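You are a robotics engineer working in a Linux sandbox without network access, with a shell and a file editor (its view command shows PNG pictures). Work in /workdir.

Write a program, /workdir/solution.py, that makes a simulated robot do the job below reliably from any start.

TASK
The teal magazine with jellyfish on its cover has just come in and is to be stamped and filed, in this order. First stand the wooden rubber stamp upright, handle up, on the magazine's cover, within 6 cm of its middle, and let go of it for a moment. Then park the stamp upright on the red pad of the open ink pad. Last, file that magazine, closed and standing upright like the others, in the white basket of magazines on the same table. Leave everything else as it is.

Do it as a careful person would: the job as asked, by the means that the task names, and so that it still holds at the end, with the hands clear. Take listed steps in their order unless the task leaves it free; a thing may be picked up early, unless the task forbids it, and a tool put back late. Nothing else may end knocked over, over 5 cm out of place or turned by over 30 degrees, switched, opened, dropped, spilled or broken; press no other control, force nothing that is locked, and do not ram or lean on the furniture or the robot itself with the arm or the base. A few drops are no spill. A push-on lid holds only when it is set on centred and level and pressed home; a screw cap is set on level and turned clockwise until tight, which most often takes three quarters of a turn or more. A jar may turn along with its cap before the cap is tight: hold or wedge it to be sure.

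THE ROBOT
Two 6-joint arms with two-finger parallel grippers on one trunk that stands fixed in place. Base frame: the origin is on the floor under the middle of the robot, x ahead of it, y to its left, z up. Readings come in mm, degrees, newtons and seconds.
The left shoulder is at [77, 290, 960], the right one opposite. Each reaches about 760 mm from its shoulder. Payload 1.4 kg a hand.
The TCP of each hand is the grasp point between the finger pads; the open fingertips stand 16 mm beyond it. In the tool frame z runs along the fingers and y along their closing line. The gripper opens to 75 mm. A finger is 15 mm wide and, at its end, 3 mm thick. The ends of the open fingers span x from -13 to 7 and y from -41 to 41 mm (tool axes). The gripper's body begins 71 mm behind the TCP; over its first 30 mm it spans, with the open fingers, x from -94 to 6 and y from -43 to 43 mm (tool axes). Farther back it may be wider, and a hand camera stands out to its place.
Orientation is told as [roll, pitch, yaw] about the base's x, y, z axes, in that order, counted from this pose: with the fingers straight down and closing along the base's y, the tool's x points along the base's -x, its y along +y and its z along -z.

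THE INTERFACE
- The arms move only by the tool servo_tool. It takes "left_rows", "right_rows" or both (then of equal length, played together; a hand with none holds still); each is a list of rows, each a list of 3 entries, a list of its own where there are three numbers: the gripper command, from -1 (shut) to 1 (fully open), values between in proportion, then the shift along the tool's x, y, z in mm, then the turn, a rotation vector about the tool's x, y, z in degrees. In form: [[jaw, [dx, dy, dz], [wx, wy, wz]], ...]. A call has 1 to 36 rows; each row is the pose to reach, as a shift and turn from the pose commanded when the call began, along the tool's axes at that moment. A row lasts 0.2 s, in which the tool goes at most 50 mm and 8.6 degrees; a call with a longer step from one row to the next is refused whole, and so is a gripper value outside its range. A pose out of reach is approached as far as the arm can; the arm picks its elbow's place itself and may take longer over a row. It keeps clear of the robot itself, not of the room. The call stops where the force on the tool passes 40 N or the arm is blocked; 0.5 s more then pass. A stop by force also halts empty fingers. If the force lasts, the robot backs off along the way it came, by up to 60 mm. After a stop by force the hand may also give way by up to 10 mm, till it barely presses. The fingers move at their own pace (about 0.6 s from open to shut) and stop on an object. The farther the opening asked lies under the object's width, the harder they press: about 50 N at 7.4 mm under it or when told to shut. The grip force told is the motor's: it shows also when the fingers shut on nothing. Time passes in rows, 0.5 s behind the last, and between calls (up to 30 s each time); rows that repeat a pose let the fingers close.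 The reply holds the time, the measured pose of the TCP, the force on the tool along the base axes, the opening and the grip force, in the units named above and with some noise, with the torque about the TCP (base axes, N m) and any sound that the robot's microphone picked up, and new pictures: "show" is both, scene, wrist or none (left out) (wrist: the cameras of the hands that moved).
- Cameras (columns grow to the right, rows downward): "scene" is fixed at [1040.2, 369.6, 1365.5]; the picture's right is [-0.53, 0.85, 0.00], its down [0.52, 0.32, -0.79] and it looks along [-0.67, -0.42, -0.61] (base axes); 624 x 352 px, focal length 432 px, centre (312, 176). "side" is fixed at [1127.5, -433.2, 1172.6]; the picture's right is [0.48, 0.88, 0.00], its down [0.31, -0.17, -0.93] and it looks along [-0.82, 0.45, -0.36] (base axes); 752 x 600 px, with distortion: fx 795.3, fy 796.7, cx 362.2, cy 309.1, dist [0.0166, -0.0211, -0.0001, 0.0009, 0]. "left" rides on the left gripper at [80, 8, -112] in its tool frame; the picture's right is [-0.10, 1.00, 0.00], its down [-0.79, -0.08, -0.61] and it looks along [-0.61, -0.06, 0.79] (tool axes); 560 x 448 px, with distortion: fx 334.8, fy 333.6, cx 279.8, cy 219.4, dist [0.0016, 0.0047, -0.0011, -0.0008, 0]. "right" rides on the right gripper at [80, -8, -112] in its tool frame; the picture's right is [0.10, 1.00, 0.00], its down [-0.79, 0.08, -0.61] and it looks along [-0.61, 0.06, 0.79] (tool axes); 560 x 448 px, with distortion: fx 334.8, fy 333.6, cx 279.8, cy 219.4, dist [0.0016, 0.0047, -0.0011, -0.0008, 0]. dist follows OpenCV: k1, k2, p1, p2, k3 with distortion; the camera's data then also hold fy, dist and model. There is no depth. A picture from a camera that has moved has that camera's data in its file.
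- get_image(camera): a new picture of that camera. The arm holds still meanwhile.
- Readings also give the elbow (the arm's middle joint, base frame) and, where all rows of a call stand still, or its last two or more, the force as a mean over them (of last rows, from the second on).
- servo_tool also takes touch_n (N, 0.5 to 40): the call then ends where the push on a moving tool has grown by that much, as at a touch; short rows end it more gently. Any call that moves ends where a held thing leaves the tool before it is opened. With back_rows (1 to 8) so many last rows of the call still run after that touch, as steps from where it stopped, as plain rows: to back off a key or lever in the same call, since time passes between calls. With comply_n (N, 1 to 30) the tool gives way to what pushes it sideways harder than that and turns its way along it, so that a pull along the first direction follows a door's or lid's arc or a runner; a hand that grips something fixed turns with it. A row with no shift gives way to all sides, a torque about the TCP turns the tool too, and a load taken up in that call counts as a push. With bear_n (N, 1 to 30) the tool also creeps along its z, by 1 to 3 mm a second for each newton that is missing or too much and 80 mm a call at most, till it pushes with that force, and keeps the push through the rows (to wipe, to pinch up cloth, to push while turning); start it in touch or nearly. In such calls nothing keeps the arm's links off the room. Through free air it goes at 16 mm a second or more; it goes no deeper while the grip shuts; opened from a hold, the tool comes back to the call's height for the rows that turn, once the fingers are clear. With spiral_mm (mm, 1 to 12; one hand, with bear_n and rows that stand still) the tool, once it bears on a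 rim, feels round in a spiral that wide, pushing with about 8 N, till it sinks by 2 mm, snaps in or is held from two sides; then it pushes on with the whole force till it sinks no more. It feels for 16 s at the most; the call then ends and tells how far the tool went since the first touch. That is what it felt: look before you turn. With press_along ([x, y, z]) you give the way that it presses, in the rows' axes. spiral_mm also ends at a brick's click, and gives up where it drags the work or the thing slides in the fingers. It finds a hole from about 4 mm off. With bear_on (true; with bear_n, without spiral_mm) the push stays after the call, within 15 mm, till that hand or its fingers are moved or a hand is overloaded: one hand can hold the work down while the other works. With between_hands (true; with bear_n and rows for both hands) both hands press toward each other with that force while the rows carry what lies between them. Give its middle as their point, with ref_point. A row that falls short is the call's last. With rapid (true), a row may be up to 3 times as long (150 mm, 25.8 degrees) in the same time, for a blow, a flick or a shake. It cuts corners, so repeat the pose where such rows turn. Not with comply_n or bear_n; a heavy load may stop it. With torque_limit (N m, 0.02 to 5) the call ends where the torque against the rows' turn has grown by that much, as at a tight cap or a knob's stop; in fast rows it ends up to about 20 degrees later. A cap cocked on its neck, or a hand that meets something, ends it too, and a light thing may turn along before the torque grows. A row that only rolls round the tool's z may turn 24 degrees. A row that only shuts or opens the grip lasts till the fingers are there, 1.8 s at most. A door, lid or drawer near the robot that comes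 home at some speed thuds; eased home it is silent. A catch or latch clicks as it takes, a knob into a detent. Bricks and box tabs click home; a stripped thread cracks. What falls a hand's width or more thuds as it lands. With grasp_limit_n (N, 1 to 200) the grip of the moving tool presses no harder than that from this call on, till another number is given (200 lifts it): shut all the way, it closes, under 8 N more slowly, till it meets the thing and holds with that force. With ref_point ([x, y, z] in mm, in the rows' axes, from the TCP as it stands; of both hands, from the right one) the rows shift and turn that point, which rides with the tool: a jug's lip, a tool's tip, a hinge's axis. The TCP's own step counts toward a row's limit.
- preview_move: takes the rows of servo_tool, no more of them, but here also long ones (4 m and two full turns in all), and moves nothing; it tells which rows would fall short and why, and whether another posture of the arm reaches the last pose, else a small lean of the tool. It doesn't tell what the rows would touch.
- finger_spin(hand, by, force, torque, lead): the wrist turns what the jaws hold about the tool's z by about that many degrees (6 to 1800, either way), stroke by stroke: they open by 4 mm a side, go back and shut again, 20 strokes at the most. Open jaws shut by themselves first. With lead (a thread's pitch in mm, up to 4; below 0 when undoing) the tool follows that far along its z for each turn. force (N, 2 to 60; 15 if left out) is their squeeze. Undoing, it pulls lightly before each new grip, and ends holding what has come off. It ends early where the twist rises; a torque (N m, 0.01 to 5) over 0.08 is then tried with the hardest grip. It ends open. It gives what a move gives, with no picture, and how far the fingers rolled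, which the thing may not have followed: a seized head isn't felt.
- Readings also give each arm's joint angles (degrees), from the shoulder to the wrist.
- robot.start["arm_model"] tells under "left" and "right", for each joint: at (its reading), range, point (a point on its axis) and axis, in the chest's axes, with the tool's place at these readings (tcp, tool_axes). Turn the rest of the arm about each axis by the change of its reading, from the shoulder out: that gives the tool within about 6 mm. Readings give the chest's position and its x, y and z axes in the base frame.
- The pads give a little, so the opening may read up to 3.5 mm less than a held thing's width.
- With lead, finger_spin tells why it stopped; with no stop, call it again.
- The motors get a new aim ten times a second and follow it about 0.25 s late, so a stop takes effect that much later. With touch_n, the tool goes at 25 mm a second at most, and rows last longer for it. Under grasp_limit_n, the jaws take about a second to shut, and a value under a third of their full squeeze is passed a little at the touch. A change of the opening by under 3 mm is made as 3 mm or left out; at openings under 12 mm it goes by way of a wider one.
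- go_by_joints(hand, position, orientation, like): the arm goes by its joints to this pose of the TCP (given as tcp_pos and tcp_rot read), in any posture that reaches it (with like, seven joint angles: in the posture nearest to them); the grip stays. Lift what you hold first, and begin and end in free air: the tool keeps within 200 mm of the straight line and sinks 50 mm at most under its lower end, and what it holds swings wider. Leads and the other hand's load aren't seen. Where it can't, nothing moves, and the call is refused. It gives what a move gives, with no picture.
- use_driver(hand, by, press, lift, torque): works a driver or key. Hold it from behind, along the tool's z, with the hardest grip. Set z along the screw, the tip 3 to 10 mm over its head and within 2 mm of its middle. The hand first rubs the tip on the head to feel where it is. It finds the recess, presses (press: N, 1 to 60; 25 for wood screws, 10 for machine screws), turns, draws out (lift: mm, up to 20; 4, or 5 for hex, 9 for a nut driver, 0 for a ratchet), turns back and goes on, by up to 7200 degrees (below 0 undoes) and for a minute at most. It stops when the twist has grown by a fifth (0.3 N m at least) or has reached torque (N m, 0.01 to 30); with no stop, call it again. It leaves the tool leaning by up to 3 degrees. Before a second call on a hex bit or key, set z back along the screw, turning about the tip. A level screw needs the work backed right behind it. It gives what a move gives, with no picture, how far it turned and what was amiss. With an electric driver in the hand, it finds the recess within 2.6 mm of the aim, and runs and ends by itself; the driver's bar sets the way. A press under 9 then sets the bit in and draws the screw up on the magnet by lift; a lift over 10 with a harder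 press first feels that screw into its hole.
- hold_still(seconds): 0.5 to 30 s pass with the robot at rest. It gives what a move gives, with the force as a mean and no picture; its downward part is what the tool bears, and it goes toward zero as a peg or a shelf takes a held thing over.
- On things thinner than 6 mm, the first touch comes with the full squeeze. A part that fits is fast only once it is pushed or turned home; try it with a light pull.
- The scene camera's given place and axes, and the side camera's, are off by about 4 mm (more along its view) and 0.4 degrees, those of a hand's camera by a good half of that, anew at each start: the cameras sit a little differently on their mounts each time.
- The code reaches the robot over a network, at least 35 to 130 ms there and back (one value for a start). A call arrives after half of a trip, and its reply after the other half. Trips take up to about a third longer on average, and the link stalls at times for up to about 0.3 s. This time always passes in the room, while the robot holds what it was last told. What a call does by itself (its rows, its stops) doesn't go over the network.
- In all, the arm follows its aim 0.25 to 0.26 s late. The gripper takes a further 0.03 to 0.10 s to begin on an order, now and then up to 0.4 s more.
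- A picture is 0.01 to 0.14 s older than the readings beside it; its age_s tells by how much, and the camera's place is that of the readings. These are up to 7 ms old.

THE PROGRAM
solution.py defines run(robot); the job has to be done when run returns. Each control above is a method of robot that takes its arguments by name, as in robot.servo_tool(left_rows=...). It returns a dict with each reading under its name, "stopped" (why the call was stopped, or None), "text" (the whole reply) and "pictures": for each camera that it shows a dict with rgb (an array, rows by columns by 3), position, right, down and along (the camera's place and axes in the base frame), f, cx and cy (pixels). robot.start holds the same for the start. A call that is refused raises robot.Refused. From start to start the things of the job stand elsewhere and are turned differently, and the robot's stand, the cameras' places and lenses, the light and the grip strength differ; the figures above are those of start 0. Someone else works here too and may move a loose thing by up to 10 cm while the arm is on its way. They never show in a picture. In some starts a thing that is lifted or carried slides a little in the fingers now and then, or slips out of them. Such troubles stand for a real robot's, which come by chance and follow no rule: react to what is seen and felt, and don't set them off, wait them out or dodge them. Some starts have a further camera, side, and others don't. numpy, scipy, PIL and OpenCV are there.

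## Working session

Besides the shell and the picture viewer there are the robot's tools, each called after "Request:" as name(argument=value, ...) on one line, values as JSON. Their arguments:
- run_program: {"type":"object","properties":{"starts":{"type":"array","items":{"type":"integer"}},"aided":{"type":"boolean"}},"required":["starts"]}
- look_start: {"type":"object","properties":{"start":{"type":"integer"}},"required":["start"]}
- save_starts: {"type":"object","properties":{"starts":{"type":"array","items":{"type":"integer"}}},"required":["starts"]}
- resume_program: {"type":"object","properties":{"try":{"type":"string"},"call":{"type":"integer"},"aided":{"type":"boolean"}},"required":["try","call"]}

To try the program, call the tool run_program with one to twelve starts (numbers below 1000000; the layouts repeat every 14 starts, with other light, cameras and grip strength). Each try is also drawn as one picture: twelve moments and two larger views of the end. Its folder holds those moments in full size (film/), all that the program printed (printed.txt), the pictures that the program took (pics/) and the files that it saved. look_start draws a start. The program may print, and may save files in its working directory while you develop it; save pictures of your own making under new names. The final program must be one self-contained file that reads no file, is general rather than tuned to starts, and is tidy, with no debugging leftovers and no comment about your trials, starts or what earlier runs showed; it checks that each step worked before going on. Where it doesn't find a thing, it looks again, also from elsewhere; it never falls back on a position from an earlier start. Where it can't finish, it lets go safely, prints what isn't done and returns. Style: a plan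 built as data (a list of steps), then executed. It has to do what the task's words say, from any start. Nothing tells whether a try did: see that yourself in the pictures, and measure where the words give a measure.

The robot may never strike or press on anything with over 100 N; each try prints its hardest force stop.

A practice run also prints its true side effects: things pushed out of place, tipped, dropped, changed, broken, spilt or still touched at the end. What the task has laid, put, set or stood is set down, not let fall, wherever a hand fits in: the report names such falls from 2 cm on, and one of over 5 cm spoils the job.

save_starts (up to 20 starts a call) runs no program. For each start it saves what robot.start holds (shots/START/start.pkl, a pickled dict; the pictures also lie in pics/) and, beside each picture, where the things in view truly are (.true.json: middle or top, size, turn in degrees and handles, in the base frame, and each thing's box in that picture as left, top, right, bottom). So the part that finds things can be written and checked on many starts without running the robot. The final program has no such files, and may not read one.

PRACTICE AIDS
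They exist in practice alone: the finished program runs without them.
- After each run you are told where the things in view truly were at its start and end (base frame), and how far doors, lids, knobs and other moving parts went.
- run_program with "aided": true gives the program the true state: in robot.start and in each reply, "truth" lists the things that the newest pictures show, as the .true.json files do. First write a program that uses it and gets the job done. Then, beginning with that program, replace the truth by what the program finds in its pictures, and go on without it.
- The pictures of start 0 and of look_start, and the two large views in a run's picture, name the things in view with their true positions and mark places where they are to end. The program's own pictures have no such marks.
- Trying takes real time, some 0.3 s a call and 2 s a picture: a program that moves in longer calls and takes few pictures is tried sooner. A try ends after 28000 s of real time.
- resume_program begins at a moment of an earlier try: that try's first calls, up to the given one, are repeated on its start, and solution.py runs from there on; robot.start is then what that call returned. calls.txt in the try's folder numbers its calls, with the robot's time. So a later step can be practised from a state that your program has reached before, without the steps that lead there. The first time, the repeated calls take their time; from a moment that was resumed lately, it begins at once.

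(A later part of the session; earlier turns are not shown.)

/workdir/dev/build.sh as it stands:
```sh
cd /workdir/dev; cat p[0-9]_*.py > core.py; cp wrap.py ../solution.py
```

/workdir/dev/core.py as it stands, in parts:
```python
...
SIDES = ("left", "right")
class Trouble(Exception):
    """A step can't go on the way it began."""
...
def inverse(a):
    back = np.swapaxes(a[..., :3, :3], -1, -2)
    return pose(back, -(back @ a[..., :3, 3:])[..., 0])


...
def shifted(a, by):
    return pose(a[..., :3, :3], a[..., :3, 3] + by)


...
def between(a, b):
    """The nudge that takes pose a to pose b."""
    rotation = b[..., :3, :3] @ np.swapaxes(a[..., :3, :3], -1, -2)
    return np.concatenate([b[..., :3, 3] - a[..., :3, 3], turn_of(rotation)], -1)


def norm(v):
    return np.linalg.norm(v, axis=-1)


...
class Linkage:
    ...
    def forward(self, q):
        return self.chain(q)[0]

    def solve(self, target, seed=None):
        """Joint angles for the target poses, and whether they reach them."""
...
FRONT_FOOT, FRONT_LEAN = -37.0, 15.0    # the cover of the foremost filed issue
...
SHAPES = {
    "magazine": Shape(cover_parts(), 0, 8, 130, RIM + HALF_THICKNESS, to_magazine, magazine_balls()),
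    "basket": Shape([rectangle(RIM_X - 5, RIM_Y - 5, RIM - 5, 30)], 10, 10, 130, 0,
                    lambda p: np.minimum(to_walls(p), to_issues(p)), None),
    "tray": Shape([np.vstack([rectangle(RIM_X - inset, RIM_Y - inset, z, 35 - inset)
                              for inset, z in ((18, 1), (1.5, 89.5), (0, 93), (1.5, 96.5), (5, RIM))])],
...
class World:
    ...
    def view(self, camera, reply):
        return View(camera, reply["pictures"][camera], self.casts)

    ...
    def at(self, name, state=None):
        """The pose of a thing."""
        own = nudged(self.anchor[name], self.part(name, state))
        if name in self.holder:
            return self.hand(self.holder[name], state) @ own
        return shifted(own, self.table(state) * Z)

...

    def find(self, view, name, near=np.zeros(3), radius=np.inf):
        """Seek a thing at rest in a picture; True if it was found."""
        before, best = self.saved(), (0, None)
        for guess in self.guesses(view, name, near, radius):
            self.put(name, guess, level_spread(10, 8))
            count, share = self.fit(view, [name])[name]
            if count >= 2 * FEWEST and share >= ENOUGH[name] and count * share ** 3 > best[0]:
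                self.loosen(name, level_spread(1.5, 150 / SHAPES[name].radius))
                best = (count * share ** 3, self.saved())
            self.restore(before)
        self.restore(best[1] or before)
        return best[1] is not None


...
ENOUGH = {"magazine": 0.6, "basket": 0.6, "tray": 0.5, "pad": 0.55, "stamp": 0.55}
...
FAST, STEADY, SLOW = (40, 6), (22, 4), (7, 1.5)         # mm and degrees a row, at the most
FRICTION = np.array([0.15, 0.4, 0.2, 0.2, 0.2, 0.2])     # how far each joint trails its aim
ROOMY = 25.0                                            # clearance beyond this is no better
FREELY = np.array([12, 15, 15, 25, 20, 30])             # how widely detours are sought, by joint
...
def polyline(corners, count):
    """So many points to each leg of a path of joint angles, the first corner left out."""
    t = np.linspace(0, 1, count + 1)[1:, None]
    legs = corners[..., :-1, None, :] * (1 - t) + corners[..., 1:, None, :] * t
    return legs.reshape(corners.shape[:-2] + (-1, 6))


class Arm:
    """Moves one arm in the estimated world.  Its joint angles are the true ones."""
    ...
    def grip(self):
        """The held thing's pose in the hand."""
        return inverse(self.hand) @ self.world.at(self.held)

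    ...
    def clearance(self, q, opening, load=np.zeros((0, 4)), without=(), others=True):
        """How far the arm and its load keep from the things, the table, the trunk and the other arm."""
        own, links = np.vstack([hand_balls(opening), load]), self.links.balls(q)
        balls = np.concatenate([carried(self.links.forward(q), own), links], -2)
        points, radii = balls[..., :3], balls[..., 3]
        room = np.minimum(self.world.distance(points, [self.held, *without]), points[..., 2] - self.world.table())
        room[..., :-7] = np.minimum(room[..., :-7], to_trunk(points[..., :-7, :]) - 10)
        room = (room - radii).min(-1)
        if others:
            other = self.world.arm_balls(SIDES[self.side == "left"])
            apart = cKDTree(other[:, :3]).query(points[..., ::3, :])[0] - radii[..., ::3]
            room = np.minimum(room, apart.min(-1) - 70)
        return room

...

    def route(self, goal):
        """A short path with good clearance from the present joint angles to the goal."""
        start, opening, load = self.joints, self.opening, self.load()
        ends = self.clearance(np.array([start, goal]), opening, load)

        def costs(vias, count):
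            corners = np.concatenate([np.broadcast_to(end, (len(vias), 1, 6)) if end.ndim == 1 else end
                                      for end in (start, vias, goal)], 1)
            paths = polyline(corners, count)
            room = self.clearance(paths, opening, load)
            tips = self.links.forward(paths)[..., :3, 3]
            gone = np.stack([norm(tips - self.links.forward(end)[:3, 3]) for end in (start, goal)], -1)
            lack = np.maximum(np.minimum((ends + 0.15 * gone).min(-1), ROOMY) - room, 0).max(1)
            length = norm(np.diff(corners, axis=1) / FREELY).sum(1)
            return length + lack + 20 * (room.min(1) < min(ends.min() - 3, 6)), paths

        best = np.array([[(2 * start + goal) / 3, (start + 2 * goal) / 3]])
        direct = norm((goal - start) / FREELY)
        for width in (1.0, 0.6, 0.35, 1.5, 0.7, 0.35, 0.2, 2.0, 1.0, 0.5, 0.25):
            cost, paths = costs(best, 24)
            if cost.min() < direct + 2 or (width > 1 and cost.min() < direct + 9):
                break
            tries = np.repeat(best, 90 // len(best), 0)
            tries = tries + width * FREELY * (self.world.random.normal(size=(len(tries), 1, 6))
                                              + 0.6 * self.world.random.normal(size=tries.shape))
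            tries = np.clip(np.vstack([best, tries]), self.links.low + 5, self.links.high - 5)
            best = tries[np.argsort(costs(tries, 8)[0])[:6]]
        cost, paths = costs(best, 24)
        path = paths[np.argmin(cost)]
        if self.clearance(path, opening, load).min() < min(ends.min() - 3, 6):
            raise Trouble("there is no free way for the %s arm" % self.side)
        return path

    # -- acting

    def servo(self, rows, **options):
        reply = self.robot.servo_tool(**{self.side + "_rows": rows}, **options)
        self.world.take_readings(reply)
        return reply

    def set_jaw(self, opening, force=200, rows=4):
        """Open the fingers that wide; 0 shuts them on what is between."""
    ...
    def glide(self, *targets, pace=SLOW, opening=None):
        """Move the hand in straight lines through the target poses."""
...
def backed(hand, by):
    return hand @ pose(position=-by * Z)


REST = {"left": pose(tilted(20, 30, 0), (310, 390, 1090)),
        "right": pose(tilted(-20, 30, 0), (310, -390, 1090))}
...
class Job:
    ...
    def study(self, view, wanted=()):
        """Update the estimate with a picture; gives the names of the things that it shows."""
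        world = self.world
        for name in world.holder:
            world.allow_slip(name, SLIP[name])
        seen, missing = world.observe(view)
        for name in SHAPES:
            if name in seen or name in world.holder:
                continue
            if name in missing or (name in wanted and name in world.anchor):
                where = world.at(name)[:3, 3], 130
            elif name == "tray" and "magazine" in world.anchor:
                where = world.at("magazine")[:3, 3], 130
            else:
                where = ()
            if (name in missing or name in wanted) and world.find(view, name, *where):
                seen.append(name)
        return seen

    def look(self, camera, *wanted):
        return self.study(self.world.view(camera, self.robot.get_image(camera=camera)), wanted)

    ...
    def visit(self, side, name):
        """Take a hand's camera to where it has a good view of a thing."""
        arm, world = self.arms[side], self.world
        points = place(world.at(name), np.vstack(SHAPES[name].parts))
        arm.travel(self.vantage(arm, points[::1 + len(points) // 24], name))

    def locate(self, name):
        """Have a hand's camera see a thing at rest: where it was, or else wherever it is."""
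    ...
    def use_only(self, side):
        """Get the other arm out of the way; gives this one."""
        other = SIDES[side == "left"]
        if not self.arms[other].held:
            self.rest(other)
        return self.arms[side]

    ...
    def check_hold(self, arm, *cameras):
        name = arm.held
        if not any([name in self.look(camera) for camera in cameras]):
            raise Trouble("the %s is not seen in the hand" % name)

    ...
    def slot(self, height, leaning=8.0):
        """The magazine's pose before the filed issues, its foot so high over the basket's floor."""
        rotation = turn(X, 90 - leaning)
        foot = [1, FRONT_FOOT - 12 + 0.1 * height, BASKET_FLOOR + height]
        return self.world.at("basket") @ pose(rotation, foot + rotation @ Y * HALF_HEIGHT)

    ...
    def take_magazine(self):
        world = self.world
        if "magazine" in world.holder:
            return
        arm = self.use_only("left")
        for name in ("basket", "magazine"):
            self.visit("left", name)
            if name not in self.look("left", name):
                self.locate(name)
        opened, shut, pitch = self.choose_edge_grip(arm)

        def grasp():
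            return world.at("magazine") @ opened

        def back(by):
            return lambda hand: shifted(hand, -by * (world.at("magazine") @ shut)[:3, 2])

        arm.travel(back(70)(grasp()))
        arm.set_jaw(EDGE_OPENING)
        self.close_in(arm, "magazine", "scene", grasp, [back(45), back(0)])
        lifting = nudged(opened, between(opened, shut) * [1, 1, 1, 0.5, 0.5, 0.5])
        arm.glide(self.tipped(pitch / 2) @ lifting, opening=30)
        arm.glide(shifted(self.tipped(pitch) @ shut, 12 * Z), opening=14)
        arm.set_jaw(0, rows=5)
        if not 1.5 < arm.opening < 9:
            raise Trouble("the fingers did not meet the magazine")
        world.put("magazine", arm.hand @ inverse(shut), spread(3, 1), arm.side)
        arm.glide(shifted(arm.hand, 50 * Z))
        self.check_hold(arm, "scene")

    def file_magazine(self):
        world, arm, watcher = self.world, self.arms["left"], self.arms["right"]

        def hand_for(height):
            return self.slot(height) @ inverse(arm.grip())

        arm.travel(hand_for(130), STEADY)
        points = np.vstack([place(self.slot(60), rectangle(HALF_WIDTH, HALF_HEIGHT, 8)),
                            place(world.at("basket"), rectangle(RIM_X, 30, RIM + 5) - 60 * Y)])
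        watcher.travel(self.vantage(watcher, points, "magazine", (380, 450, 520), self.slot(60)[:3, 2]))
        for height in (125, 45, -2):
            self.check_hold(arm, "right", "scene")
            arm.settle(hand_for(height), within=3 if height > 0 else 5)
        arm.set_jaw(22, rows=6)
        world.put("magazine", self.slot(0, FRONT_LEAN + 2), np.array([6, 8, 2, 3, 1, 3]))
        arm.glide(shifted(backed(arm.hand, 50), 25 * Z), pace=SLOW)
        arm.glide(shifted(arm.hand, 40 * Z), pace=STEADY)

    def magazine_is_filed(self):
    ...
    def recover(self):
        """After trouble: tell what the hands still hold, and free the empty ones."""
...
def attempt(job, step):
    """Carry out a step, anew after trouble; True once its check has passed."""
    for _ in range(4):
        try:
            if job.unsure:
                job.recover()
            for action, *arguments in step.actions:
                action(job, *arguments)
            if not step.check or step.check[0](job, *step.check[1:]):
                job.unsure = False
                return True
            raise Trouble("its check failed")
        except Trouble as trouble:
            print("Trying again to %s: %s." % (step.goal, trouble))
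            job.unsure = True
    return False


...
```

```bash
cd /workdir/dev; python3 - <<'E'
p=open('p4_motion.py').read()
a=p.index('    def route(self, goal):'); b=p.index('    # -- acting')
p=p[:a]+'''    def route(self, goal):
        """A short path with good clearance from the present joint angles to the goal."""
        start, opening, load = self.joints, self.opening, self.load()
        ends = np.array([start, goal])
        room_at_ends = self.clearance(ends, opening, load)

        def costs(vias, count):
            """For each path its cost, and whether it is safe; near tight ends less room will do."""
            first, last = (np.broadcast_to(end, (len(vias), 1, 6)) for end in ends)
            corners = np.concatenate([first, vias, last], 1)
            paths = polyline(corners, count)
            room, hands = self.clearance(paths, opening, load), self.links.forward(paths)
            gone = apart(hands[..., None, :, :], self.links.forward(ends))
            lack = np.minimum((room_at_ends + 0.15 * gone).min(-1), ROOMY) - room
            safe = np.all(room > np.minimum((room_at_ends - 3 + 0.1 * gone).min(-1), SAFE), 1)
            length = norm(np.diff(corners, axis=1) / FREELY).sum(1)
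            length += norm(np.diff(hands[..., :3, 3], axis=1)).sum(1) / 100
            return np.maximum(lack, 0).max(1), length + 20 * ~safe, safe, paths

        best = np.array([[(2 * start + goal) / 3, (start + 2 * goal) / 3]])
        for number, width in enumerate((1.0, 0.6, 0.35, 0.2, 1.5, 0.7, 0.35, 0.2, 2.0, 1.0, 0.5, 0.25, 0.15, 0)):
            lack, length, safe, paths = costs(best, 24)
            pick = np.argmin(lack + length)
            if safe[pick] and (lack[pick] < {0: 2, 4: 3, 8: 7}.get(number, 0) or not width):
                return paths[pick]
            tries = np.repeat(best, 90 // len(best), 0)
            tries = tries + width * FREELY * (self.world.random.normal(size=(len(tries), 1, 6))
                                              + 0.6 * self.world.random.normal(size=tries.shape))
            tries = np.clip(np.vstack([best, tries]), self.links.low + 5, self.links.high - 5)
            best = tries[np.argsort(sum(costs(tries, 10)[:2]))[:6]]
        raise Trouble("there is no free way for the %s arm" % self.side)

'''+p[b:]
p=p.replace("ROOMY = 25.0                                            # clearance beyond this is no better","SAFE, ROOMY = 10.0, 25.0                                # the least clearance on a way; beyond this none is better")
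p=p.replace("apart = cKDTree(other[:, :3]).query(points[..., ::3, :])[0] - radii[..., ::3]\n            room = np.minimum(room, apart.min(-1) - 70)","gaps = cKDTree(other[:, :3]).query(points[..., ::3, :])[0] - radii[..., ::3]\n            room = np.minimum(room, gaps.min(-1) - 70)")
open('p4_motion.py','w').write(p)
p=open('p1_geom.py').read()
p=p.replace('''def norm(v):''','''def apart(a, b):
    """How far two poses are from each other, a degree counting as 3 mm."""
    return norm(between(a, b) * [1, 1, 1, 3, 3, 3])


def norm(v):''')
open('p1_geom.py','w').write(p)
p=open('p3_vision.py').read()
p=p.replace('''    def find(self, view, name, near=np.zeros(3), radius=np.inf):''','''    def find(self, view, name, near=np.zeros(3), radius=np.inf, strictly=False):''')
p=p.replace("share >= ENOUGH[name] and count * share ** 3","share >= ENOUGH[name] + 0.12 * strictly and count * share ** 3")
open('p3_vision.py','w').write(p)
p=open('p5_job.py').read()
a=p.index("        for name in SHAPES:\n            if name in seen or"); b=p.index("    def look(")
p=p[:a]+'''        for name in SHAPES:
            sought = name in wanted or (name in missing and view.camera == "scene")
            if not sought or name in seen or name in world.holder:
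                continue
            beside = name if name in world.anchor or name != "tray" else "magazine"
            where = (world.at(beside)[:3, 3], 130) if beside in world.anchor else ()
            if world.find(view, name, *where, strictly=name not in wanted):
                seen.append(name)
        return seen

'''+p[b:]
p=p.replace('''        arm = self.use_only("left")
        for name in ("basket", "magazine"):
            self.visit("left", name)
            if name not in self.look("left", name):
                self.locate(name)
''','''        for name in ("basket", "magazine"):
            self.use_only("left")
            self.visit("left", name)
            if name not in self.look("left", name):
                self.locate(name)
        arm = self.use_only("left")
''')
p=p.replace("arm.glide(shifted(arm.hand, 50 * Z))\n        self.check_hold(arm, \"scene\")","arm.glide(shifted(arm.hand, 70 * Z))\n        self.check_hold(arm, \"scene\")")
p=p.replace('''        arm.glide(shifted(backed(arm.hand, 50), 25 * Z), pace=SLOW)
        arm.glide(shifted(arm.hand, 40 * Z), pace=STEADY)
''','''        arm.glide(shifted(arm.hand, 75 * self.slot(0, FRONT_LEAN - 3)[:3, 1] - 10 * X))
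''')
p=p.replace('''                job.recover()
''','''                job.recover()
                if step.check and not job.world.holder and step.check[0](job, *step.check[1:]):
                    job.unsure = False
                    return True
''')
open('p5_job.py','w').write(p)
E
sh build.sh; cat > t24.py <<'E'
# replay the magazine carry route offline
import pickle,sys,time
from core import *
np.set_printoptions(precision=0,suppress=True,linewidth=150)
for r in sys.argv[1:]:
  O=pickle.load(open(f'../runs/{r}/obs.pkl','rb'))
  w=next(w for w in (pickle.loads(o['world']) for o in O) if 'magazine' in w.holder)
  j=Job.__new__(Job); j.world=w; j.arms={s:Arm(None,w,s) for s in SIDES}; a=j.arms['left']
  for side,t in (('left',shifted(w.told['left'],20*Z)),('right',REST['right'])):
      w.q[side]=w.links[side].solve(t)[0]; w.told[side]=t
  for k in range(3):
    t0=time.time(); g=a.links.solve(j.slot(130)@inverse(a.grip()))[0]
    try: p=a.route(g)
    except Trouble as e: print(e); continue
    c=a.clearance(p,a.opening,a.load()); h=a.links.forward(p)
    print(r,c[::6],'min',c.min().round(),'zmax',h[:,2,3].max().round(),f'{time.time()-t0:.1f}s')
E
export OPENBLAS_NUM_THREADS=1; python3 t24.py 007_start4 007_start2 007_start8 006_start1
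```

```text
007_start4 [42. 60. 71. 80. 89. 78. 68. 54. 42. 37. 57. 33.] min 30.0 zmax 1098.0 2.8s
007_start4 [45. 86. 84. 70. 57. 53. 62. 77. 91. 62. 73. 35.] min 30.0 zmax 1098.0 2.7s
007_start4 [ 45.  87. 116. 115. 113.  96.  86.  81.  60.  50.  52.  31.] min 30.0 zmax 1098.0 2.8s
007_start2 [ 42.  79.  89.  75.  70.  81.  94. 107. 120. 112.  79.  49.] min 30.0 zmax 1097.0 2.9s
007_start2 [ 44.  90.  93.  88.  91.  94.  99. 105. 108. 103.  96.  47.] min 30.0 zmax 1105.0 2.8s
007_start2 [ 36.  37.  35.  34.  42.  54.  57.  66.  81. 101.  84.  52.] min 30.0 zmax 1097.0 2.7s
007_start8 [ 44.  62.  83. 103. 116. 103.  92.  82.  78.  97.  40.  46.] min 28.0 zmax 1097.0 2.5s
007_start8 [47. 78. 70. 68. 85. 86. 82. 79. 80. 82. 54. 42.] min 30.0 zmax 1110.0 2.7s
007_start8 [42. 47. 52. 58. 64. 60. 53. 61. 62. 26. 58. 25.] min 24.0 zmax 1097.0 2.6s
006_start1 [ 21.  57.  88. 119. 120. 110. 108. 112. 119. 113.  60.  46.] min 21.0 zmax 1109.0 2.7s
006_start1 [ 24.  74.  57.  59.  80. 105.  86.  75.  38.  35.  37.  42.] min 24.0 zmax 1114.0 2.8s
006_start1 [19. 41. 61. 77. 88. 89. 93. 92. 84. 90. 58. 42.] min 19.0 zmax 1112.0 2.7s
```

Request:
run_program(starts=[10,11,12,13,14,15,16,17,18,19,20,21], aided=true)

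```text
start 10: the program ran to its end; ended at 283 s after 94 calls; force stops 0; side effects: none; picture: runs/008_start10/film.png
truly, at the start (base frame, mm): rubber stamp middle [445.0, 70.0, 759.0], turned 154.0 degrees; magazine middle [560.0, -110.0, 819.0], turned 0.0 degrees; ink pad top [436.0, -299.0, 734.0], turned -88.0 degrees; magazine middle [481.0, 282.0, 858.0], turned 0.0 degrees; front half of issue one middle [481.0, 280.0, 858.0], turned to -0.0 degrees (shut 0.0, open 178.0); magazine middle [491.0, 278.0, 863.0], turned 0.0 degrees; magazine middle [480.0, 267.0, 860.0], turned 0.0 degrees; magazine middle [481.0, 272.0, 856.0], turned 0.0 degrees; front half of issue two middle [491.0, 275.0, 864.0], turned to -0.0 degrees (shut 0.0, open 178.0); magazine middle [476.0, 258.0, 864.0], turned 0.0 degrees; front half of issue four middle [480.0, 265.0, 861.0], turned to -0.0 degrees (shut 0.0, open 178.0); front half of issue three middle [481.0, 269.0, 856.0], turned to -0.0 degrees (shut 0.0, open 178.0); front half of issue six middle [476.0, 255.0, 865.0], turned to -0.0 degrees (shut 0.0, open 178.0); magazine middle [479.0, 261.0, 853.0], turned 0.0 degrees; front half of issue five middle [479.0, 259.0, 854.0], turned to -0.0 degrees (shut 0.0, open 178.0); magazine middle [477.0, 248.0, 862.0], turned 0.0 degrees
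truly, at the end (base frame, mm): rubber stamp middle [437.0, -300.0, 773.0], turned 92.0 degrees; magazine middle [560.0, -110.0, 819.0], turned 0.0 degrees; ink pad top [436.0, -299.0, 734.0], turned -88.0 degrees; plastic basket middle [510.0, -110.0, 769.0], turned 0.0 degrees; front half of issue fourteen middle [560.0, -110.0, 822.0], turned to -0.0 degrees (shut 0.0, open 178.0); front half of issue thirteen middle [482.0, 201.0, 857.0], turned to -0.0 degrees (shut 0.0, open 178.0); magazine middle [482.0, 204.0, 856.0], turned 0.0 degrees; plastic basket middle [480.0, 200.0, 769.0], turned 0.0 degrees; front half of issue twelve middle [487.0, 213.0, 858.0], turned to -0.0 degrees (shut 0.0, open 178.0); magazine middle [487.0, 215.0, 857.0], turned 0.0 degrees; front half of issue eleven middle [479.0, 224.0, 859.0], turned to -0.0 degrees (shut 0.0, open 178.0); magazine middle [479.0, 226.0, 858.0], turned 0.0 degrees; front half of issue ten middle [483.0, 235.0, 860.0], turned to -0.0 degrees (shut 0.0, open 178.0); magazine middle [483.0, 237.0, 859.0], turned 0.0 degrees; front half of issue nine middle [482.0, 239.0, 855.0], turned to -0.0 degrees (shut 0.0, open 178.0); magazine middle [482.0, 242.0, 855.0], turned 0.0 degrees
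truly, parts that move: front half of issue one turns from 0 (shut) to 178 (open) degrees: -0 at the start, -0 to -0 on the way, -0 at the end; front half of issue two turns from 0 (shut) to 178 (open) degrees: -0 at the start, -0 to -0 on the way, -0 at the end; front half of issue four turns from 0 (shut) to 178 (open) degrees: -0 at the start, -0 to -0 on the way, -0 at the end; front half of issue three turns from 0 (shut) to 178 (open) degrees: -0 at the start, -0 to -0 on the way, -0 at the end; front half of issue six turns from 0 (shut) to 178 (open) degrees: -0 at the start, -0 to -0 on the way, -0 at the end; front half of issue five turns from 0 (shut) to 178 (open) degrees: -0 at the start, -0 to -0 on the way, -0 at the end; front half of issue eight turns from 0 (shut) to 178 (open) degrees: -0 at the start, -0 to -0 on the way, -0 at the end; front half of issue fourteen turns from 0 (shut) to 178 (open) degrees: -0 at the start, -0 to -0 on the way, -0 at the end
Trying again to file the magazine in the white basket: the magazine is not where it was.
Trying again to file the magazine in the white basket: the magazine is not where it was.
Trying again to file the magazine in the white basket: the magazine is not where it was.
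Trying again to file the magazine in the white basket: the magazine is not where it was.
Not done: file the magazine in the white basket; take the hands clear.

start 11: the program ran to its end; ended at 235 s after 93 calls; force stops 0; side effects: none; picture: runs/008_start11/film.png
truly, at the start (base frame, mm): rubber stamp middle [392.0, 141.0, 759.0], turned 107.0 degrees; magazine middle [610.0, -10.0, 819.0], turned 0.0 degrees; ink pad top [440.0, -280.0, 734.0], turned 145.0 degrees; front half of issue thirteen middle [531.0, 301.0, 857.0], turned to -0.0 degrees (shut 0.0, open 178.0); magazine middle [531.0, 304.0, 856.0], turned 0.0 degrees; front half of issue eleven middle [529.0, 324.0, 859.0], turned to -0.0 degrees (shut 0.0, open 178.0); front half of issue twelve middle [537.0, 313.0, 858.0], turned to -0.0 degrees (shut 0.0, open 178.0); magazine middle [529.0, 326.0, 858.0], turned 0.0 degrees; magazine middle [537.0, 315.0, 857.0], turned 0.0 degrees; front half of issue ten middle [533.0, 335.0, 860.0], turned to -0.0 degrees (shut 0.0, open 178.0); front half of issue eight middle [527.0, 345.0, 862.0], turned to -0.0 degrees (shut 0.0, open 178.0); magazine middle [533.0, 337.0, 859.0], turned 0.0 degrees; magazine middle [527.0, 348.0, 862.0], turned 0.0 degrees; front half of issue nine middle [532.0, 339.0, 855.0], turned to -0.0 degrees (shut 0.0, open 178.0); front half of issue six middle [526.0, 356.0, 865.0], turned to -0.0 degrees (shut 0.0, open 178.0); magazine middle [532.0, 342.0, 855.0], turned 0.0 degrees
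truly, at the end (base frame, mm): rubber stamp middle [443.0, -280.0, 773.0], turned 145.0 degrees; magazine middle [531.0, 294.0, 855.0], turned 0.0 degrees; ink pad top [440.0, -280.0, 734.0], turned 145.0 degrees; magazine middle [526.0, 358.0, 864.0], turned 0.0 degrees; front half of issue six middle [526.0, 356.0, 865.0], turned to -0.0 degrees (shut 0.0, open 178.0); magazine middle [527.0, 348.0, 862.0], turned 0.0 degrees; front half of issue eight middle [527.0, 345.0, 862.0], turned to -0.0 degrees (shut 0.0, open 178.0); front half of issue four middle [530.0, 365.0, 861.0], turned to -0.0 degrees (shut 0.0, open 178.0); magazine middle [530.0, 368.0, 860.0], turned 0.0 degrees; front half of issue three middle [531.0, 370.0, 856.0], turned to -0.0 degrees (shut 0.0, open 178.0); magazine middle [531.0, 372.0, 856.0], turned 0.0 degrees; front half of issue two middle [540.0, 376.0, 864.0], turned to -0.0 degrees (shut 0.0, open 178.0); magazine middle [540.0, 378.0, 863.0], turned 0.0 degrees; magazine middle [531.0, 352.0, 857.0], turned 0.0 degrees; front half of issue seven middle [531.0, 350.0, 857.0], turned to -0.0 degrees (shut 0.0, open 178.0); front half of issue five middle [529.0, 359.0, 854.0], turned to -0.0 degrees (shut 0.0, open 178.0)
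truly, parts that move: front half of issue thirteen turns from 0 (shut) to 178 (open) degrees: -0 at the start, -0 to -0 on the way, -0 at the end; front half of issue eleven turns from 0 (shut) to 178 (open) degrees: -0 at the start, -0 to -0 on the way, -0 at the end; front half of issue twelve turns from 0 (shut) to 178 (open) degrees: -0 at the start, -0 to -0 on the way, -0 at the end; front half of issue ten turns from 0 (shut) to 178 (open) degrees: -0 at the start, -0 to -0 on the way, -0 at the end; front half of issue eight turns from 0 (shut) to 178 (open) degrees: -0 at the start, -0 to -0 on the way, -0 at the end; front half of issue nine turns from 0 (shut) to 178 (open) degrees: -0 at the start, -0 to -0 on the way, -0 at the end; front half of issue six turns from 0 (shut) to 178 (open) degrees: -0 at the start, -0 to -0 on the way, -0 at the end; front half of issue four turns from 0 (shut) to 178 (open) degrees: -0 at the start, -0 to -0 on the way, -0 at the end

start 12: the program ran to its end; ended at 233 s after 86 calls; force stops 0; side effects: none; picture: runs/008_start12/film.png
truly, at the start (base frame, mm): rubber stamp middle [393.0, -12.0, 759.0], turned 96.0 degrees; magazine middle [610.0, -10.0, 819.0], turned 0.0 degrees; ink pad top [488.0, -231.0, 734.0], turned -131.0 degrees; white plastic basket top [530.0, 300.0, 723.0], turned 0.0 degrees; front half of issue thirteen middle [532.0, 301.0, 857.0], turned to -0.0 degrees (shut 0.0, open 178.0); magazine middle [532.0, 304.0, 856.0], turned 0.0 degrees; front half of issue twelve middle [537.0, 313.0, 858.0], turned to -0.0 degrees (shut 0.0, open 178.0); front half of issue eleven middle [529.0, 324.0, 859.0], turned to -0.0 degrees (shut 0.0, open 178.0); magazine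 middle [537.0, 315.0, 857.0], turned 0.0 degrees; magazine middle [529.0, 326.0, 858.0], turned 0.0 degrees; front half of issue ten middle [533.0, 335.0, 860.0], turned to -0.0 degrees (shut 0.0, open 178.0); front half of issue eight middle [527.0, 345.0, 862.0], turned to -0.0 degrees (shut 0.0, open 178.0); magazine middle [533.0, 337.0, 859.0], turned 0.0 degrees; magazine middle [527.0, 348.0, 862.0], turned 0.0 degrees; front half of issue nine middle [532.0, 339.0, 855.0], turned to -0.0 degrees (shut 0.0, open 178.0); magazine middle [532.0, 342.0, 855.0], turned 0.0 degrees
truly, at the end (base frame, mm): rubber stamp middle [488.0, -232.0, 773.0], turned 48.0 degrees; magazine middle [529.0, 296.0, 855.0], turned 0.0 degrees; ink pad top [488.0, -231.0, 734.0], turned -131.0 degrees; magazine middle [526.0, 358.0, 864.0], turned 0.0 degrees; front half of issue six middle [526.0, 356.0, 865.0], turned to -0.0 degrees (shut 0.0, open 178.0); magazine middle [527.0, 348.0, 862.0], turned 0.0 degrees; front half of issue eight middle [527.0, 345.0, 862.0], turned to -0.0 degrees (shut 0.0, open 178.0); front half of issue four middle [530.0, 365.0, 861.0], turned to -0.0 degrees (shut 0.0, open 178.0); magazine middle [530.0, 368.0, 860.0], turned 0.0 degrees; front half of issue one middle [531.0, 380.0, 858.0], turned to -0.0 degrees (shut 0.0, open 178.0); magazine middle [531.0, 382.0, 858.0], turned 0.0 degrees; front half of issue three middle [531.0, 369.0, 856.0], turned to -0.0 degrees (shut 0.0, open 178.0); magazine middle [531.0, 372.0, 856.0], turned 0.0 degrees; front half of issue two middle [541.0, 375.0, 864.0], turned to -0.0 degrees (shut 0.0, open 178.0); magazine middle [541.0, 378.0, 863.0], turned 0.0 degrees; magazine middle [531.0, 352.0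, 857.0], turned 0.0 degrees
truly, parts that move: front half of issue thirteen turns from 0 (shut) to 178 (open) degrees: -0 at the start, -0 to -0 on the way, -0 at the end; front half of issue twelve turns from 0 (shut) to 178 (open) degrees: -0 at the start, -0 to -0 on the way, -0 at the end; front half of issue eleven turns from 0 (shut) to 178 (open) degrees: -0 at the start, -0 to -0 on the way, -0 at the end; front half of issue ten turns from 0 (shut) to 178 (open) degrees: -0 at the start, -0 to -0 on the way, -0 at the end; front half of issue eight turns from 0 (shut) to 178 (open) degrees: -0 at the start, -0 to -0 on the way, -0 at the end; front half of issue nine turns from 0 (shut) to 178 (open) degrees: -0 at the start, -0 to -0 on the way, -0 at the end; front half of issue six turns from 0 (shut) to 178 (open) degrees: -0 at the start, -0 to -0 on the way, -0 at the end; front half of issue four turns from 0 (shut) to 178 (open) degrees: -0 at the start, -0 to -0 on the way, -0 at the end

start 13: the program ran to its end; ended at 251 s after 93 calls; force stops 0; side effects: none; picture: runs/008_start13/film.png
truly, at the start (base frame, mm): rubber stamp middle [380.0, 144.0, 759.0], turned -46.0 degrees; magazine middle [560.0, -10.0, 819.0], turned 0.0 degrees; ink pad top [461.0, -363.0, 734.0], turned 66.0 degrees; white plastic basket top [480.0, 300.0, 723.0], turned 0.0 degrees; front half of issue thirteen middle [482.0, 301.0, 857.0], turned to -0.0 degrees (shut 0.0, open 178.0); magazine middle [482.0, 304.0, 856.0], turned 0.0 degrees; front half of issue twelve middle [487.0, 313.0, 858.0], turned to -0.0 degrees (shut 0.0, open 178.0); front half of issue eleven middle [479.0, 324.0, 859.0], turned to -0.0 degrees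 (shut 0.0, open 178.0); magazine middle [487.0, 315.0, 857.0], turned 0.0 degrees; magazine middle [479.0, 326.0, 858.0], turned 0.0 degrees; front half of issue ten middle [483.0, 335.0, 860.0], turned to -0.0 degrees (shut 0.0, open 178.0); magazine middle [483.0, 337.0, 859.0], turned 0.0 degrees; front half of issue eight middle [477.0, 345.0, 862.0], turned to -0.0 degrees (shut 0.0, open 178.0); magazine middle [477.0, 348.0, 862.0], turned 0.0 degrees; front half of issue nine middle [482.0, 339.0, 855.0], turned to -0.0 degrees (shut 0.0, open 178.0); magazine middle [482.0, 342.0, 855.0], turned 0.0 degrees
truly, at the end (base frame, mm): rubber stamp middle [458.0, -361.0, 773.0], turned -111.0 degrees; magazine middle [482.0, 295.0, 855.0], turned 0.0 degrees; ink pad top [461.0, -363.0, 734.0], turned 66.0 degrees; white plastic basket top [480.0, 300.0, 723.0], turned 0.0 degrees; front half of issue six middle [476.0, 356.0, 865.0], turned to -0.0 degrees (shut 0.0, open 178.0); magazine middle [476.0, 358.0, 864.0], turned 0.0 degrees; magazine middle [477.0, 348.0, 862.0], turned 0.0 degrees; front half of issue eight middle [477.0, 345.0, 862.0], turned to -0.0 degrees (shut 0.0, open 178.0); front half of issue four middle [480.0, 365.0, 861.0], turned to -0.0 degrees (shut 0.0, open 178.0); magazine middle [480.0, 368.0, 860.0], turned 0.0 degrees; front half of issue one middle [481.0, 380.0, 858.0], turned to -0.0 degrees (shut 0.0, open 178.0); magazine middle [481.0, 382.0, 858.0], turned 0.0 degrees; front half of issue two middle [491.0, 375.0, 864.0], turned to -0.0 degrees (shut 0.0, open 178.0); magazine middle [491.0, 378.0, 863.0], turned 0.0 degrees; front half of issue three middle [481.0, 369.0, 856.0], turned to -0.0 degrees (shut 0.0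, open 178.0); magazine middle [481.0, 372.0, 856.0], turned 0.0 degrees
truly, parts that move: front half of issue thirteen turns from 0 (shut) to 178 (open) degrees: -0 at the start, -0 to -0 on the way, -0 at the end; front half of issue twelve turns from 0 (shut) to 178 (open) degrees: -0 at the start, -0 to -0 on the way, -0 at the end; front half of issue eleven turns from 0 (shut) to 178 (open) degrees: -0 at the start, -0 to -0 on the way, -0 at the end; front half of issue ten turns from 0 (shut) to 178 (open) degrees: -0 at the start, -0 to -0 on the way, -0 at the end; front half of issue eight turns from 0 (shut) to 178 (open) degrees: -0 at the start, -0 to -0 on the way, -0 at the end; front half of issue nine turns from 0 (shut) to 178 (open) degrees: -0 at the start, -0 to -0 on the way, -0 at the end; front half of issue six turns from 0 (shut) to 178 (open) degrees: -0 at the start, -0 to -0 on the way, -0 at the end; front half of issue four turns from 0 (shut) to 178 (open) degrees: -0 at the start, -0 to -0 on the way, -0 at the end

start 14: the program ran to its end; ended at 255 s after 88 calls; force stops 0; side effects: none; picture: runs/008_start14/film.png
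truly, at the start (base frame, mm): rubber stamp middle [401.0, 120.0, 759.0], turned 18.0 degrees; magazine middle [610.0, -60.0, 819.0], turned 0.0 degrees; ink pad top [470.0, -311.0, 734.0], turned 22.0 degrees; front half of issue thirteen middle [532.0, 251.0, 857.0], turned to -0.0 degrees (shut 0.0, open 178.0); magazine middle [532.0, 254.0, 856.0], turned 0.0 degrees; front half of issue eleven middle [529.0, 274.0, 859.0], turned to -0.0 degrees (shut 0.0, open 178.0); magazine middle [529.0, 276.0, 858.0], turned 0.0 degrees; front half of issue twelve middle [537.0, 263.0, 858.0], turned to -0.0 degrees (shut 0.0, open 178.0); magazine middle [537.0, 265.0, 857.0], turned 0.0 degrees; front half of issue eight middle [527.0, 295.0, 862.0], turned to -0.0 degrees (shut 0.0, open 178.0); front half of issue ten middle [533.0, 285.0, 860.0], turned to -0.0 degrees (shut 0.0, open 178.0); magazine middle [527.0, 298.0, 862.0], turned 0.0 degrees; magazine middle [533.0, 287.0, 859.0], turned 0.0 degrees; front half of issue six middle [526.0, 305.0, 865.0], turned to -0.0 degrees (shut 0.0, open 178.0); front half of issue nine middle [532.0, 289.0, 855.0], turned to -0.0 degrees (shut 0.0, open 178.0); magazine middle [526.0, 308.0, 864.0], turned 0.0 degrees
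truly, at the end (base frame, mm): rubber stamp middle [471.0, -316.0, 773.0], turned 20.0 degrees; magazine middle [524.0, 247.0, 856.0], turned 0.0 degrees; ink pad top [470.0, -311.0, 734.0], turned 22.0 degrees; magazine middle [526.0, 308.0, 864.0], turned 0.0 degrees; front half of issue six middle [526.0, 306.0, 865.0], turned to -0.0 degrees (shut 0.0, open 178.0); magazine middle [530.0, 318.0, 860.0], turned 0.0 degrees; front half of issue four middle [530.0, 315.0, 861.0], turned to -0.0 degrees (shut 0.0, open 178.0); magazine middle [527.0, 298.0, 862.0], turned 0.0 degrees; front half of issue eight middle [527.0, 295.0, 862.0], turned to -0.0 degrees (shut 0.0, open 178.0); magazine middle [541.0, 328.0, 863.0], turned 0.0 degrees; magazine middle [531.0, 322.0, 856.0], turned 0.0 degrees; front half of issue two middle [541.0, 326.0, 864.0], turned to -0.0 degrees (shut 0.0, open 178.0); front half of issue three middle [531.0, 319.0, 856.0], turned to -0.0 degrees (shut 0.0, open 178.0); magazine middle [529.0, 312.0, 853.0], turned 0.0 degrees; front half of issue five middle [529.0, 309.0, 854.0], turned to -0.0 degrees (shut 0.0, open 178.0); magazine middle [531.0, 302.0, 857.0], turned 0.0 degrees
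truly, parts that move: front half of issue thirteen turns from 0 (shut) to 178 (open) degrees: -0 at the start, -0 to -0 on the way, -0 at the end; front half of issue eleven turns from 0 (shut) to 178 (open) degrees: -0 at the start, -0 to -0 on the way, -0 at the end; front half of issue twelve turns from 0 (shut) to 178 (open) degrees: -0 at the start, -0 to -0 on the way, -0 at the end; front half of issue eight turns from 0 (shut) to 178 (open) degrees: -0 at the start, -0 to -0 on the way, -0 at the end; front half of issue ten turns from 0 (shut) to 178 (open) degrees: -0 at the start, -0 to -0 on the way, -0 at the end; front half of issue six turns from 0 (shut) to 178 (open) degrees: -0 at the start, -0 to -0 on the way, -0 at the end; front half of issue nine turns from 0 (shut) to 178 (open) degrees: -0 at the start, -0 to -0 on the way, -0 at the end; front half of issue one turns from 0 (shut) to 178 (open) degrees: -0 at the start, -0 to -0 on the way, -0 at the end

start 15: the program ran to its end; ended at 231 s after 87 calls; force stops 0; side effects: none; picture: runs/008_start15/film.png
truly, at the start (base frame, mm): rubber stamp middle [342.0, -95.0, 759.0], turned 89.0 degrees; magazine middle [560.0, -60.0, 819.0], turned 0.0 degrees; ink pad top [368.0, -401.0, 734.0], turned -89.0 degrees; white plastic basket top [480.0, 250.0, 723.0], turned 0.0 degrees; front half of issue thirteen middle [482.0, 251.0, 857.0], turned to -0.0 degrees (shut 0.0, open 178.0); magazine middle [482.0, 254.0, 856.0], turned 0.0 degrees; front half of issue twelve middle [487.0, 263.0, 858.0], turned to -0.0 degrees (shut 0.0, open 178.0); front half of issue eleven middle [479.0, 274.0, 859.0], turned to -0.0 degrees (shut 0.0, open 178.0); magazine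 middle [487.0, 265.0, 857.0], turned 0.0 degrees; magazine middle [479.0, 276.0, 858.0], turned 0.0 degrees; front half of issue ten middle [483.0, 285.0, 860.0], turned to -0.0 degrees (shut 0.0, open 178.0); front half of issue eight middle [477.0, 295.0, 862.0], turned to -0.0 degrees (shut 0.0, open 178.0); magazine middle [483.0, 287.0, 859.0], turned 0.0 degrees; magazine middle [477.0, 298.0, 862.0], turned 0.0 degrees; front half of issue nine middle [482.0, 289.0, 855.0], turned to -0.0 degrees (shut 0.0, open 178.0); magazine middle [482.0, 292.0, 855.0], turned 0.0 degrees
truly, at the end (base frame, mm): rubber stamp middle [369.0, -403.0, 773.0], turned 91.0 degrees; magazine middle [484.0, 244.0, 855.0], turned 0.0 degrees; ink pad top [368.0, -401.0, 734.0], turned -89.0 degrees; magazine middle [476.0, 308.0, 864.0], turned 0.0 degrees; front half of issue six middle [476.0, 306.0, 865.0], turned to -0.0 degrees (shut 0.0, open 178.0); front half of issue four middle [480.0, 315.0, 861.0], turned to -0.0 degrees (shut 0.0, open 178.0); magazine middle [491.0, 328.0, 863.0], turned 0.0 degrees; front half of issue two middle [491.0, 325.0, 864.0], turned to -0.0 degrees (shut 0.0, open 178.0); magazine middle [477.0, 298.0, 862.0], turned 0.0 degrees; front half of issue eight middle [477.0, 295.0, 862.0], turned to -0.0 degrees (shut 0.0, open 178.0); front half of issue three middle [481.0, 319.0, 856.0], turned to -0.0 degrees (shut 0.0, open 178.0); magazine middle [483.0, 287.0, 859.0], turned 0.0 degrees; front half of issue ten middle [483.0, 285.0, 860.0], turned to -0.0 degrees (shut 0.0, open 178.0); magazine middle [479.0, 276.0, 858.0], turned 0.0 degrees; front half of issue eleven middle [479.0, 274.0, 859.0], turned to -0.0 degrees (shut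 0.0, open 178.0); magazine middle [487.0, 265.0, 857.0], turned 0.0 degrees
truly, parts that move: front half of issue thirteen turns from 0 (shut) to 178 (open) degrees: -0 at the start, -0 to -0 on the way, -0 at the end; front half of issue twelve turns from 0 (shut) to 178 (open) degrees: -0 at the start, -0 to -0 on the way, -0 at the end; front half of issue eleven turns from 0 (shut) to 178 (open) degrees: -0 at the start, -0 to -0 on the way, -0 at the end; front half of issue ten turns from 0 (shut) to 178 (open) degrees: -0 at the start, -0 to -0 on the way, -0 at the end; front half of issue eight turns from 0 (shut) to 178 (open) degrees: -0 at the start, -0 to -0 on the way, -0 at the end; front half of issue nine turns from 0 (shut) to 178 (open) degrees: -0 at the start, -0 to -0 on the way, -0 at the end; front half of issue six turns from 0 (shut) to 178 (open) degrees: -0 at the start, -0 to -0 on the way, -0 at the end; front half of issue one turns from 0 (shut) to 178 (open) degrees: -0 at the start, -0 to -0 on the way, -0 at the end

start 16: the program ran to its end; ended at 247 s after 91 calls; force stops 0; side effects: none; picture: runs/008_start16/film.png
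truly, at the start (base frame, mm): rubber stamp middle [326.0, 31.0, 759.0], turned 108.0 degrees; magazine middle [560.0, -110.0, 819.0], turned 0.0 degrees; ink pad top [330.0, -419.0, 734.0], turned -83.0 degrees; front half of issue thirteen middle [482.0, 201.0, 857.0], turned to -0.0 degrees (shut 0.0, open 178.0); magazine middle [482.0, 204.0, 856.0], turned 0.0 degrees; front half of issue eleven middle [479.0, 224.0, 859.0], turned to -0.0 degrees (shut 0.0, open 178.0); front half of issue twelve middle [487.0, 213.0, 858.0], turned to -0.0 degrees (shut 0.0, open 178.0); magazine middle [479.0, 226.0, 858.0], turned 0.0 degrees; magazine middle [487.0, 215.0, 857.0], turned 0.0 degrees; ink pad middle [366.0, -415.0, 728.0], turned -83.0 degrees; front half of issue ten middle [483.0, 235.0, 860.0], turned to -0.0 degrees (shut 0.0, open 178.0); front half of issue eight middle [477.0, 245.0, 862.0], turned to -0.0 degrees (shut 0.0, open 178.0); magazine middle [483.0, 237.0, 859.0], turned 0.0 degrees; magazine middle [477.0, 248.0, 862.0], turned 0.0 degrees; front half of issue nine middle [482.0, 239.0, 855.0], turned to -0.0 degrees (shut 0.0, open 178.0); front half of issue six middle [476.0, 255.0, 865.0], turned to -0.0 degrees (shut 0.0, open 178.0)
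truly, at the end (base frame, mm): rubber stamp middle [328.0, -418.0, 773.0], turned -82.0 degrees; magazine middle [477.0, 197.0, 856.0], turned 0.0 degrees; ink pad top [330.0, -419.0, 734.0], turned -83.0 degrees; magazine middle [476.0, 258.0, 864.0], turned 0.0 degrees; front half of issue six middle [476.0, 256.0, 865.0], turned to -0.0 degrees (shut 0.0, open 178.0); magazine middle [491.0, 278.0, 863.0], turned 0.0 degrees; magazine middle [480.0, 268.0, 860.0], turned 0.0 degrees; front half of issue two middle [491.0, 275.0, 864.0], turned to -0.0 degrees (shut 0.0, open 178.0); front half of issue four middle [480.0, 265.0, 861.0], turned to -0.0 degrees (shut 0.0, open 178.0); magazine middle [481.0, 272.0, 856.0], turned 0.0 degrees; front half of issue three middle [481.0, 269.0, 856.0], turned to -0.0 degrees (shut 0.0, open 178.0); magazine middle [477.0, 248.0, 862.0], turned 0.0 degrees; front half of issue eight middle [477.0, 245.0, 862.0], turned to -0.0 degrees (shut 0.0, open 178.0); magazine middle [479.0, 262.0, 853.0], turned 0.0 degrees; front half of issue five middle [479.0, 259.0, 854.0], turned to -0.0 degrees (shut 0.0, open 178.0); magazine middle [481.0, 252.0, 857.0], turned 0.0 degrees
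truly, parts that move: front half of issue thirteen turns from 0 (shut) to 178 (open) degrees: -0 at the start, -0 to -0 on the way, -0 at the end; front half of issue eleven turns from 0 (shut) to 178 (open) degrees: -0 at the start, -0 to -0 on the way, -0 at the end; front half of issue twelve turns from 0 (shut) to 178 (open) degrees: -0 at the start, -0 to -0 on the way, -0 at the end; front half of issue ten turns from 0 (shut) to 178 (open) degrees: -0 at the start, -0 to -0 on the way, -0 at the end; front half of issue eight turns from 0 (shut) to 178 (open) degrees: -0 at the start, -0 to -0 on the way, -0 at the end; front half of issue nine turns from 0 (shut) to 178 (open) degrees: -0 at the start, -0 to -0 on the way, -0 at the end; front half of issue six turns from 0 (shut) to 178 (open) degrees: -0 at the start, -0 to -0 on the way, -0 at the end; front half of issue one turns from 0 (shut) to 178 (open) degrees: -0 at the start, -0 to -0 on the way, -0 at the end

start 17: the program ran to its end; ended at 336 s after 121 calls; force stops 0; side effects: none; picture: runs/008_start17/film.png
truly, at the start (base frame, mm): rubber stamp middle [331.0, 27.0, 759.0], turned -77.0 degrees; magazine middle [560.0, -60.0, 819.0], turned 0.0 degrees; ink pad top [392.0, -294.0, 734.0], turned -162.0 degrees; front half of issue thirteen middle [482.0, 251.0, 857.0], turned to -0.0 degrees (shut 0.0, open 178.0); magazine middle [482.0, 254.0, 856.0], turned 0.0 degrees; front half of issue twelve middle [487.0, 263.0, 858.0], turned to -0.0 degrees (shut 0.0, open 178.0); front half of issue eleven middle [479.0, 274.0, 859.0], turned to -0.0 degrees (shut 0.0, open 178.0); magazine middle [487.0, 265.0, 857.0], turned 0.0 degrees; magazine middle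 [479.0, 276.0, 858.0], turned 0.0 degrees; front half of issue ten middle [483.0, 285.0, 860.0], turned to -0.0 degrees (shut 0.0, open 178.0); magazine middle [483.0, 287.0, 859.0], turned 0.0 degrees; front half of issue eight middle [477.0, 295.0, 862.0], turned to -0.0 degrees (shut 0.0, open 178.0); magazine middle [477.0, 298.0, 862.0], turned 0.0 degrees; front half of issue nine middle [482.0, 289.0, 855.0], turned to -0.0 degrees (shut 0.0, open 178.0); magazine middle [482.0, 292.0, 855.0], turned 0.0 degrees; front half of issue six middle [476.0, 305.0, 865.0], turned to -0.0 degrees (shut 0.0, open 178.0)
truly, at the end (base frame, mm): rubber stamp middle [395.0, -293.0, 773.0], turned 18.0 degrees; magazine middle [481.0, 247.0, 856.0], turned 0.0 degrees; ink pad top [391.0, -294.0, 734.0], turned -162.0 degrees; magazine middle [476.0, 308.0, 864.0], turned 0.0 degrees; front half of issue six middle [476.0, 306.0, 865.0], turned to -0.0 degrees (shut 0.0, open 178.0); magazine middle [480.0, 318.0, 860.0], turned 0.0 degrees; front half of issue four middle [480.0, 315.0, 861.0], turned to -0.0 degrees (shut 0.0, open 178.0); magazine middle [491.0, 328.0, 863.0], turned 0.0 degrees; front half of issue two middle [491.0, 325.0, 864.0], turned to -0.0 degrees (shut 0.0, open 178.0); magazine middle [477.0, 298.0, 862.0], turned 0.0 degrees; magazine middle [481.0, 322.0, 856.0], turned 0.0 degrees; front half of issue three middle [481.0, 319.0, 856.0], turned to -0.0 degrees (shut 0.0, open 178.0); front half of issue eight middle [477.0, 295.0, 862.0], turned to -0.0 degrees (shut 0.0, open 178.0); magazine middle [479.0, 312.0, 853.0], turned 0.0 degrees; front half of issue five middle [479.0, 309.0, 854.0], turned to -0.0 degrees (shut 0.0, open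 178.0); magazine middle [481.0, 302.0, 857.0], turned 0.0 degrees
truly, parts that move: front half of issue thirteen turns from 0 (shut) to 178 (open) degrees: -0 at the start, -0 to -0 on the way, -0 at the end; front half of issue twelve turns from 0 (shut) to 178 (open) degrees: -0 at the start, -0 to -0 on the way, -0 at the end; front half of issue eleven turns from 0 (shut) to 178 (open) degrees: -0 at the start, -0 to -0 on the way, -0 at the end; front half of issue ten turns from 0 (shut) to 178 (open) degrees: -0 at the start, -0 to -0 on the way, -0 at the end; front half of issue eight turns from 0 (shut) to 178 (open) degrees: -0 at the start, -0 to -0 on the way, -0 at the end; front half of issue nine turns from 0 (shut) to 178 (open) degrees: -0 at the start, -0 to -0 on the way, -0 at the end; front half of issue six turns from 0 (shut) to 178 (open) degrees: -0 at the start, -0 to -0 on the way, -0 at the end; front half of issue one turns from 0 (shut) to 178 (open) degrees: -0 at the start, -0 to -0 on the way, -0 at the end
Trying again to file the magazine in the white basket: the magazine is not where it was.
Trying again to file the magazine in the white basket: the magazine is not where it was.

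start 18: the program ran to its end; ended at 253 s after 95 calls; force stops 0; side effects: none; picture: runs/008_start18/film.png
truly, at the start (base frame, mm): rubber stamp middle [380.0, 82.0, 759.0], turned 40.0 degrees; magazine middle [560.0, -60.0, 819.0], turned 0.0 degrees; ink pad top [430.0, -393.0, 734.0], turned -67.0 degrees; front half of issue thirteen middle [482.0, 251.0, 857.0], turned to -0.0 degrees (shut 0.0, open 178.0); magazine middle [482.0, 254.0, 856.0], turned 0.0 degrees; front half of issue twelve middle [487.0, 263.0, 858.0], turned to -0.0 degrees (shut 0.0, open 178.0); front half of issue eleven middle [479.0, 274.0, 859.0], turned to -0.0 degrees (shut 0.0, open 178.0); magazine middle [487.0, 265.0, 857.0], turned 0.0 degrees; magazine middle [479.0, 276.0, 858.0], turned 0.0 degrees; front half of issue ten middle [483.0, 285.0, 860.0], turned to -0.0 degrees (shut 0.0, open 178.0); magazine middle [483.0, 287.0, 859.0], turned 0.0 degrees; front half of issue eight middle [477.0, 295.0, 862.0], turned to -0.0 degrees (shut 0.0, open 178.0); magazine middle [477.0, 298.0, 862.0], turned 0.0 degrees; front half of issue nine middle [482.0, 289.0, 855.0], turned to -0.0 degrees (shut 0.0, open 178.0); magazine middle [482.0, 292.0, 855.0], turned 0.0 degrees; front half of issue six middle [476.0, 305.0, 865.0], turned to -0.0 degrees (shut 0.0, open 178.0)
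truly, at the end (base frame, mm): rubber stamp middle [431.0, -395.0, 773.0], turned -68.0 degrees; magazine middle [475.0, 248.0, 856.0], turned 0.0 degrees; ink pad top [430.0, -393.0, 734.0], turned -67.0 degrees; magazine middle [476.0, 308.0, 864.0], turned 0.0 degrees; front half of issue six middle [476.0, 306.0, 865.0], turned to -0.0 degrees (shut 0.0, open 178.0); magazine middle [481.0, 332.0, 858.0], turned 0.0 degrees; front half of issue one middle [481.0, 330.0, 858.0], turned to -0.0 degrees (shut 0.0, open 178.0); magazine middle [480.0, 318.0, 860.0], turned 0.0 degrees; front half of issue four middle [480.0, 315.0, 861.0], turned to -0.0 degrees (shut 0.0, open 178.0); magazine middle [491.0, 328.0, 863.0], turned 0.0 degrees; front half of issue two middle [491.0, 326.0, 864.0], turned to -0.0 degrees (shut 0.0, open 178.0); magazine middle [477.0, 298.0, 862.0], turned 0.0 degrees; magazine middle [481.0, 322.0, 856.0], turned 0.0 degrees; front half of issue three middle [481.0, 319.0, 856.0], turned to -0.0 degrees (shut 0.0, open 178.0); front half of issue eight middle [477.0, 295.0, 862.0], turned to -0.0 degrees (shut 0.0, open 178.0); magazine middle [479.0, 312.0, 853.0], turned 0.0 degrees
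truly, parts that move: front half of issue thirteen turns from 0 (shut) to 178 (open) degrees: -0 at the start, -0 to -0 on the way, -0 at the end; front half of issue twelve turns from 0 (shut) to 178 (open) degrees: -0 at the start, -0 to -0 on the way, -0 at the end; front half of issue eleven turns from 0 (shut) to 178 (open) degrees: -0 at the start, -0 to -0 on the way, -0 at the end; front half of issue ten turns from 0 (shut) to 178 (open) degrees: -0 at the start, -0 to -0 on the way, -0 at the end; front half of issue eight turns from 0 (shut) to 178 (open) degrees: -0 at the start, -0 to -0 on the way, -0 at the end; front half of issue nine turns from 0 (shut) to 178 (open) degrees: -0 at the start, -0 to -0 on the way, -0 at the end; front half of issue six turns from 0 (shut) to 178 (open) degrees: -0 at the start, -0 to -0 on the way, -0 at the end; front half of issue one turns from 0 (shut) to 178 (open) degrees: -0 at the start, -0 to -0 on the way, -0 at the end

start 19: the program ran to its end; ended at 262 s after 92 calls; force stops 0; side effects: none; picture: runs/008_start19/film.png
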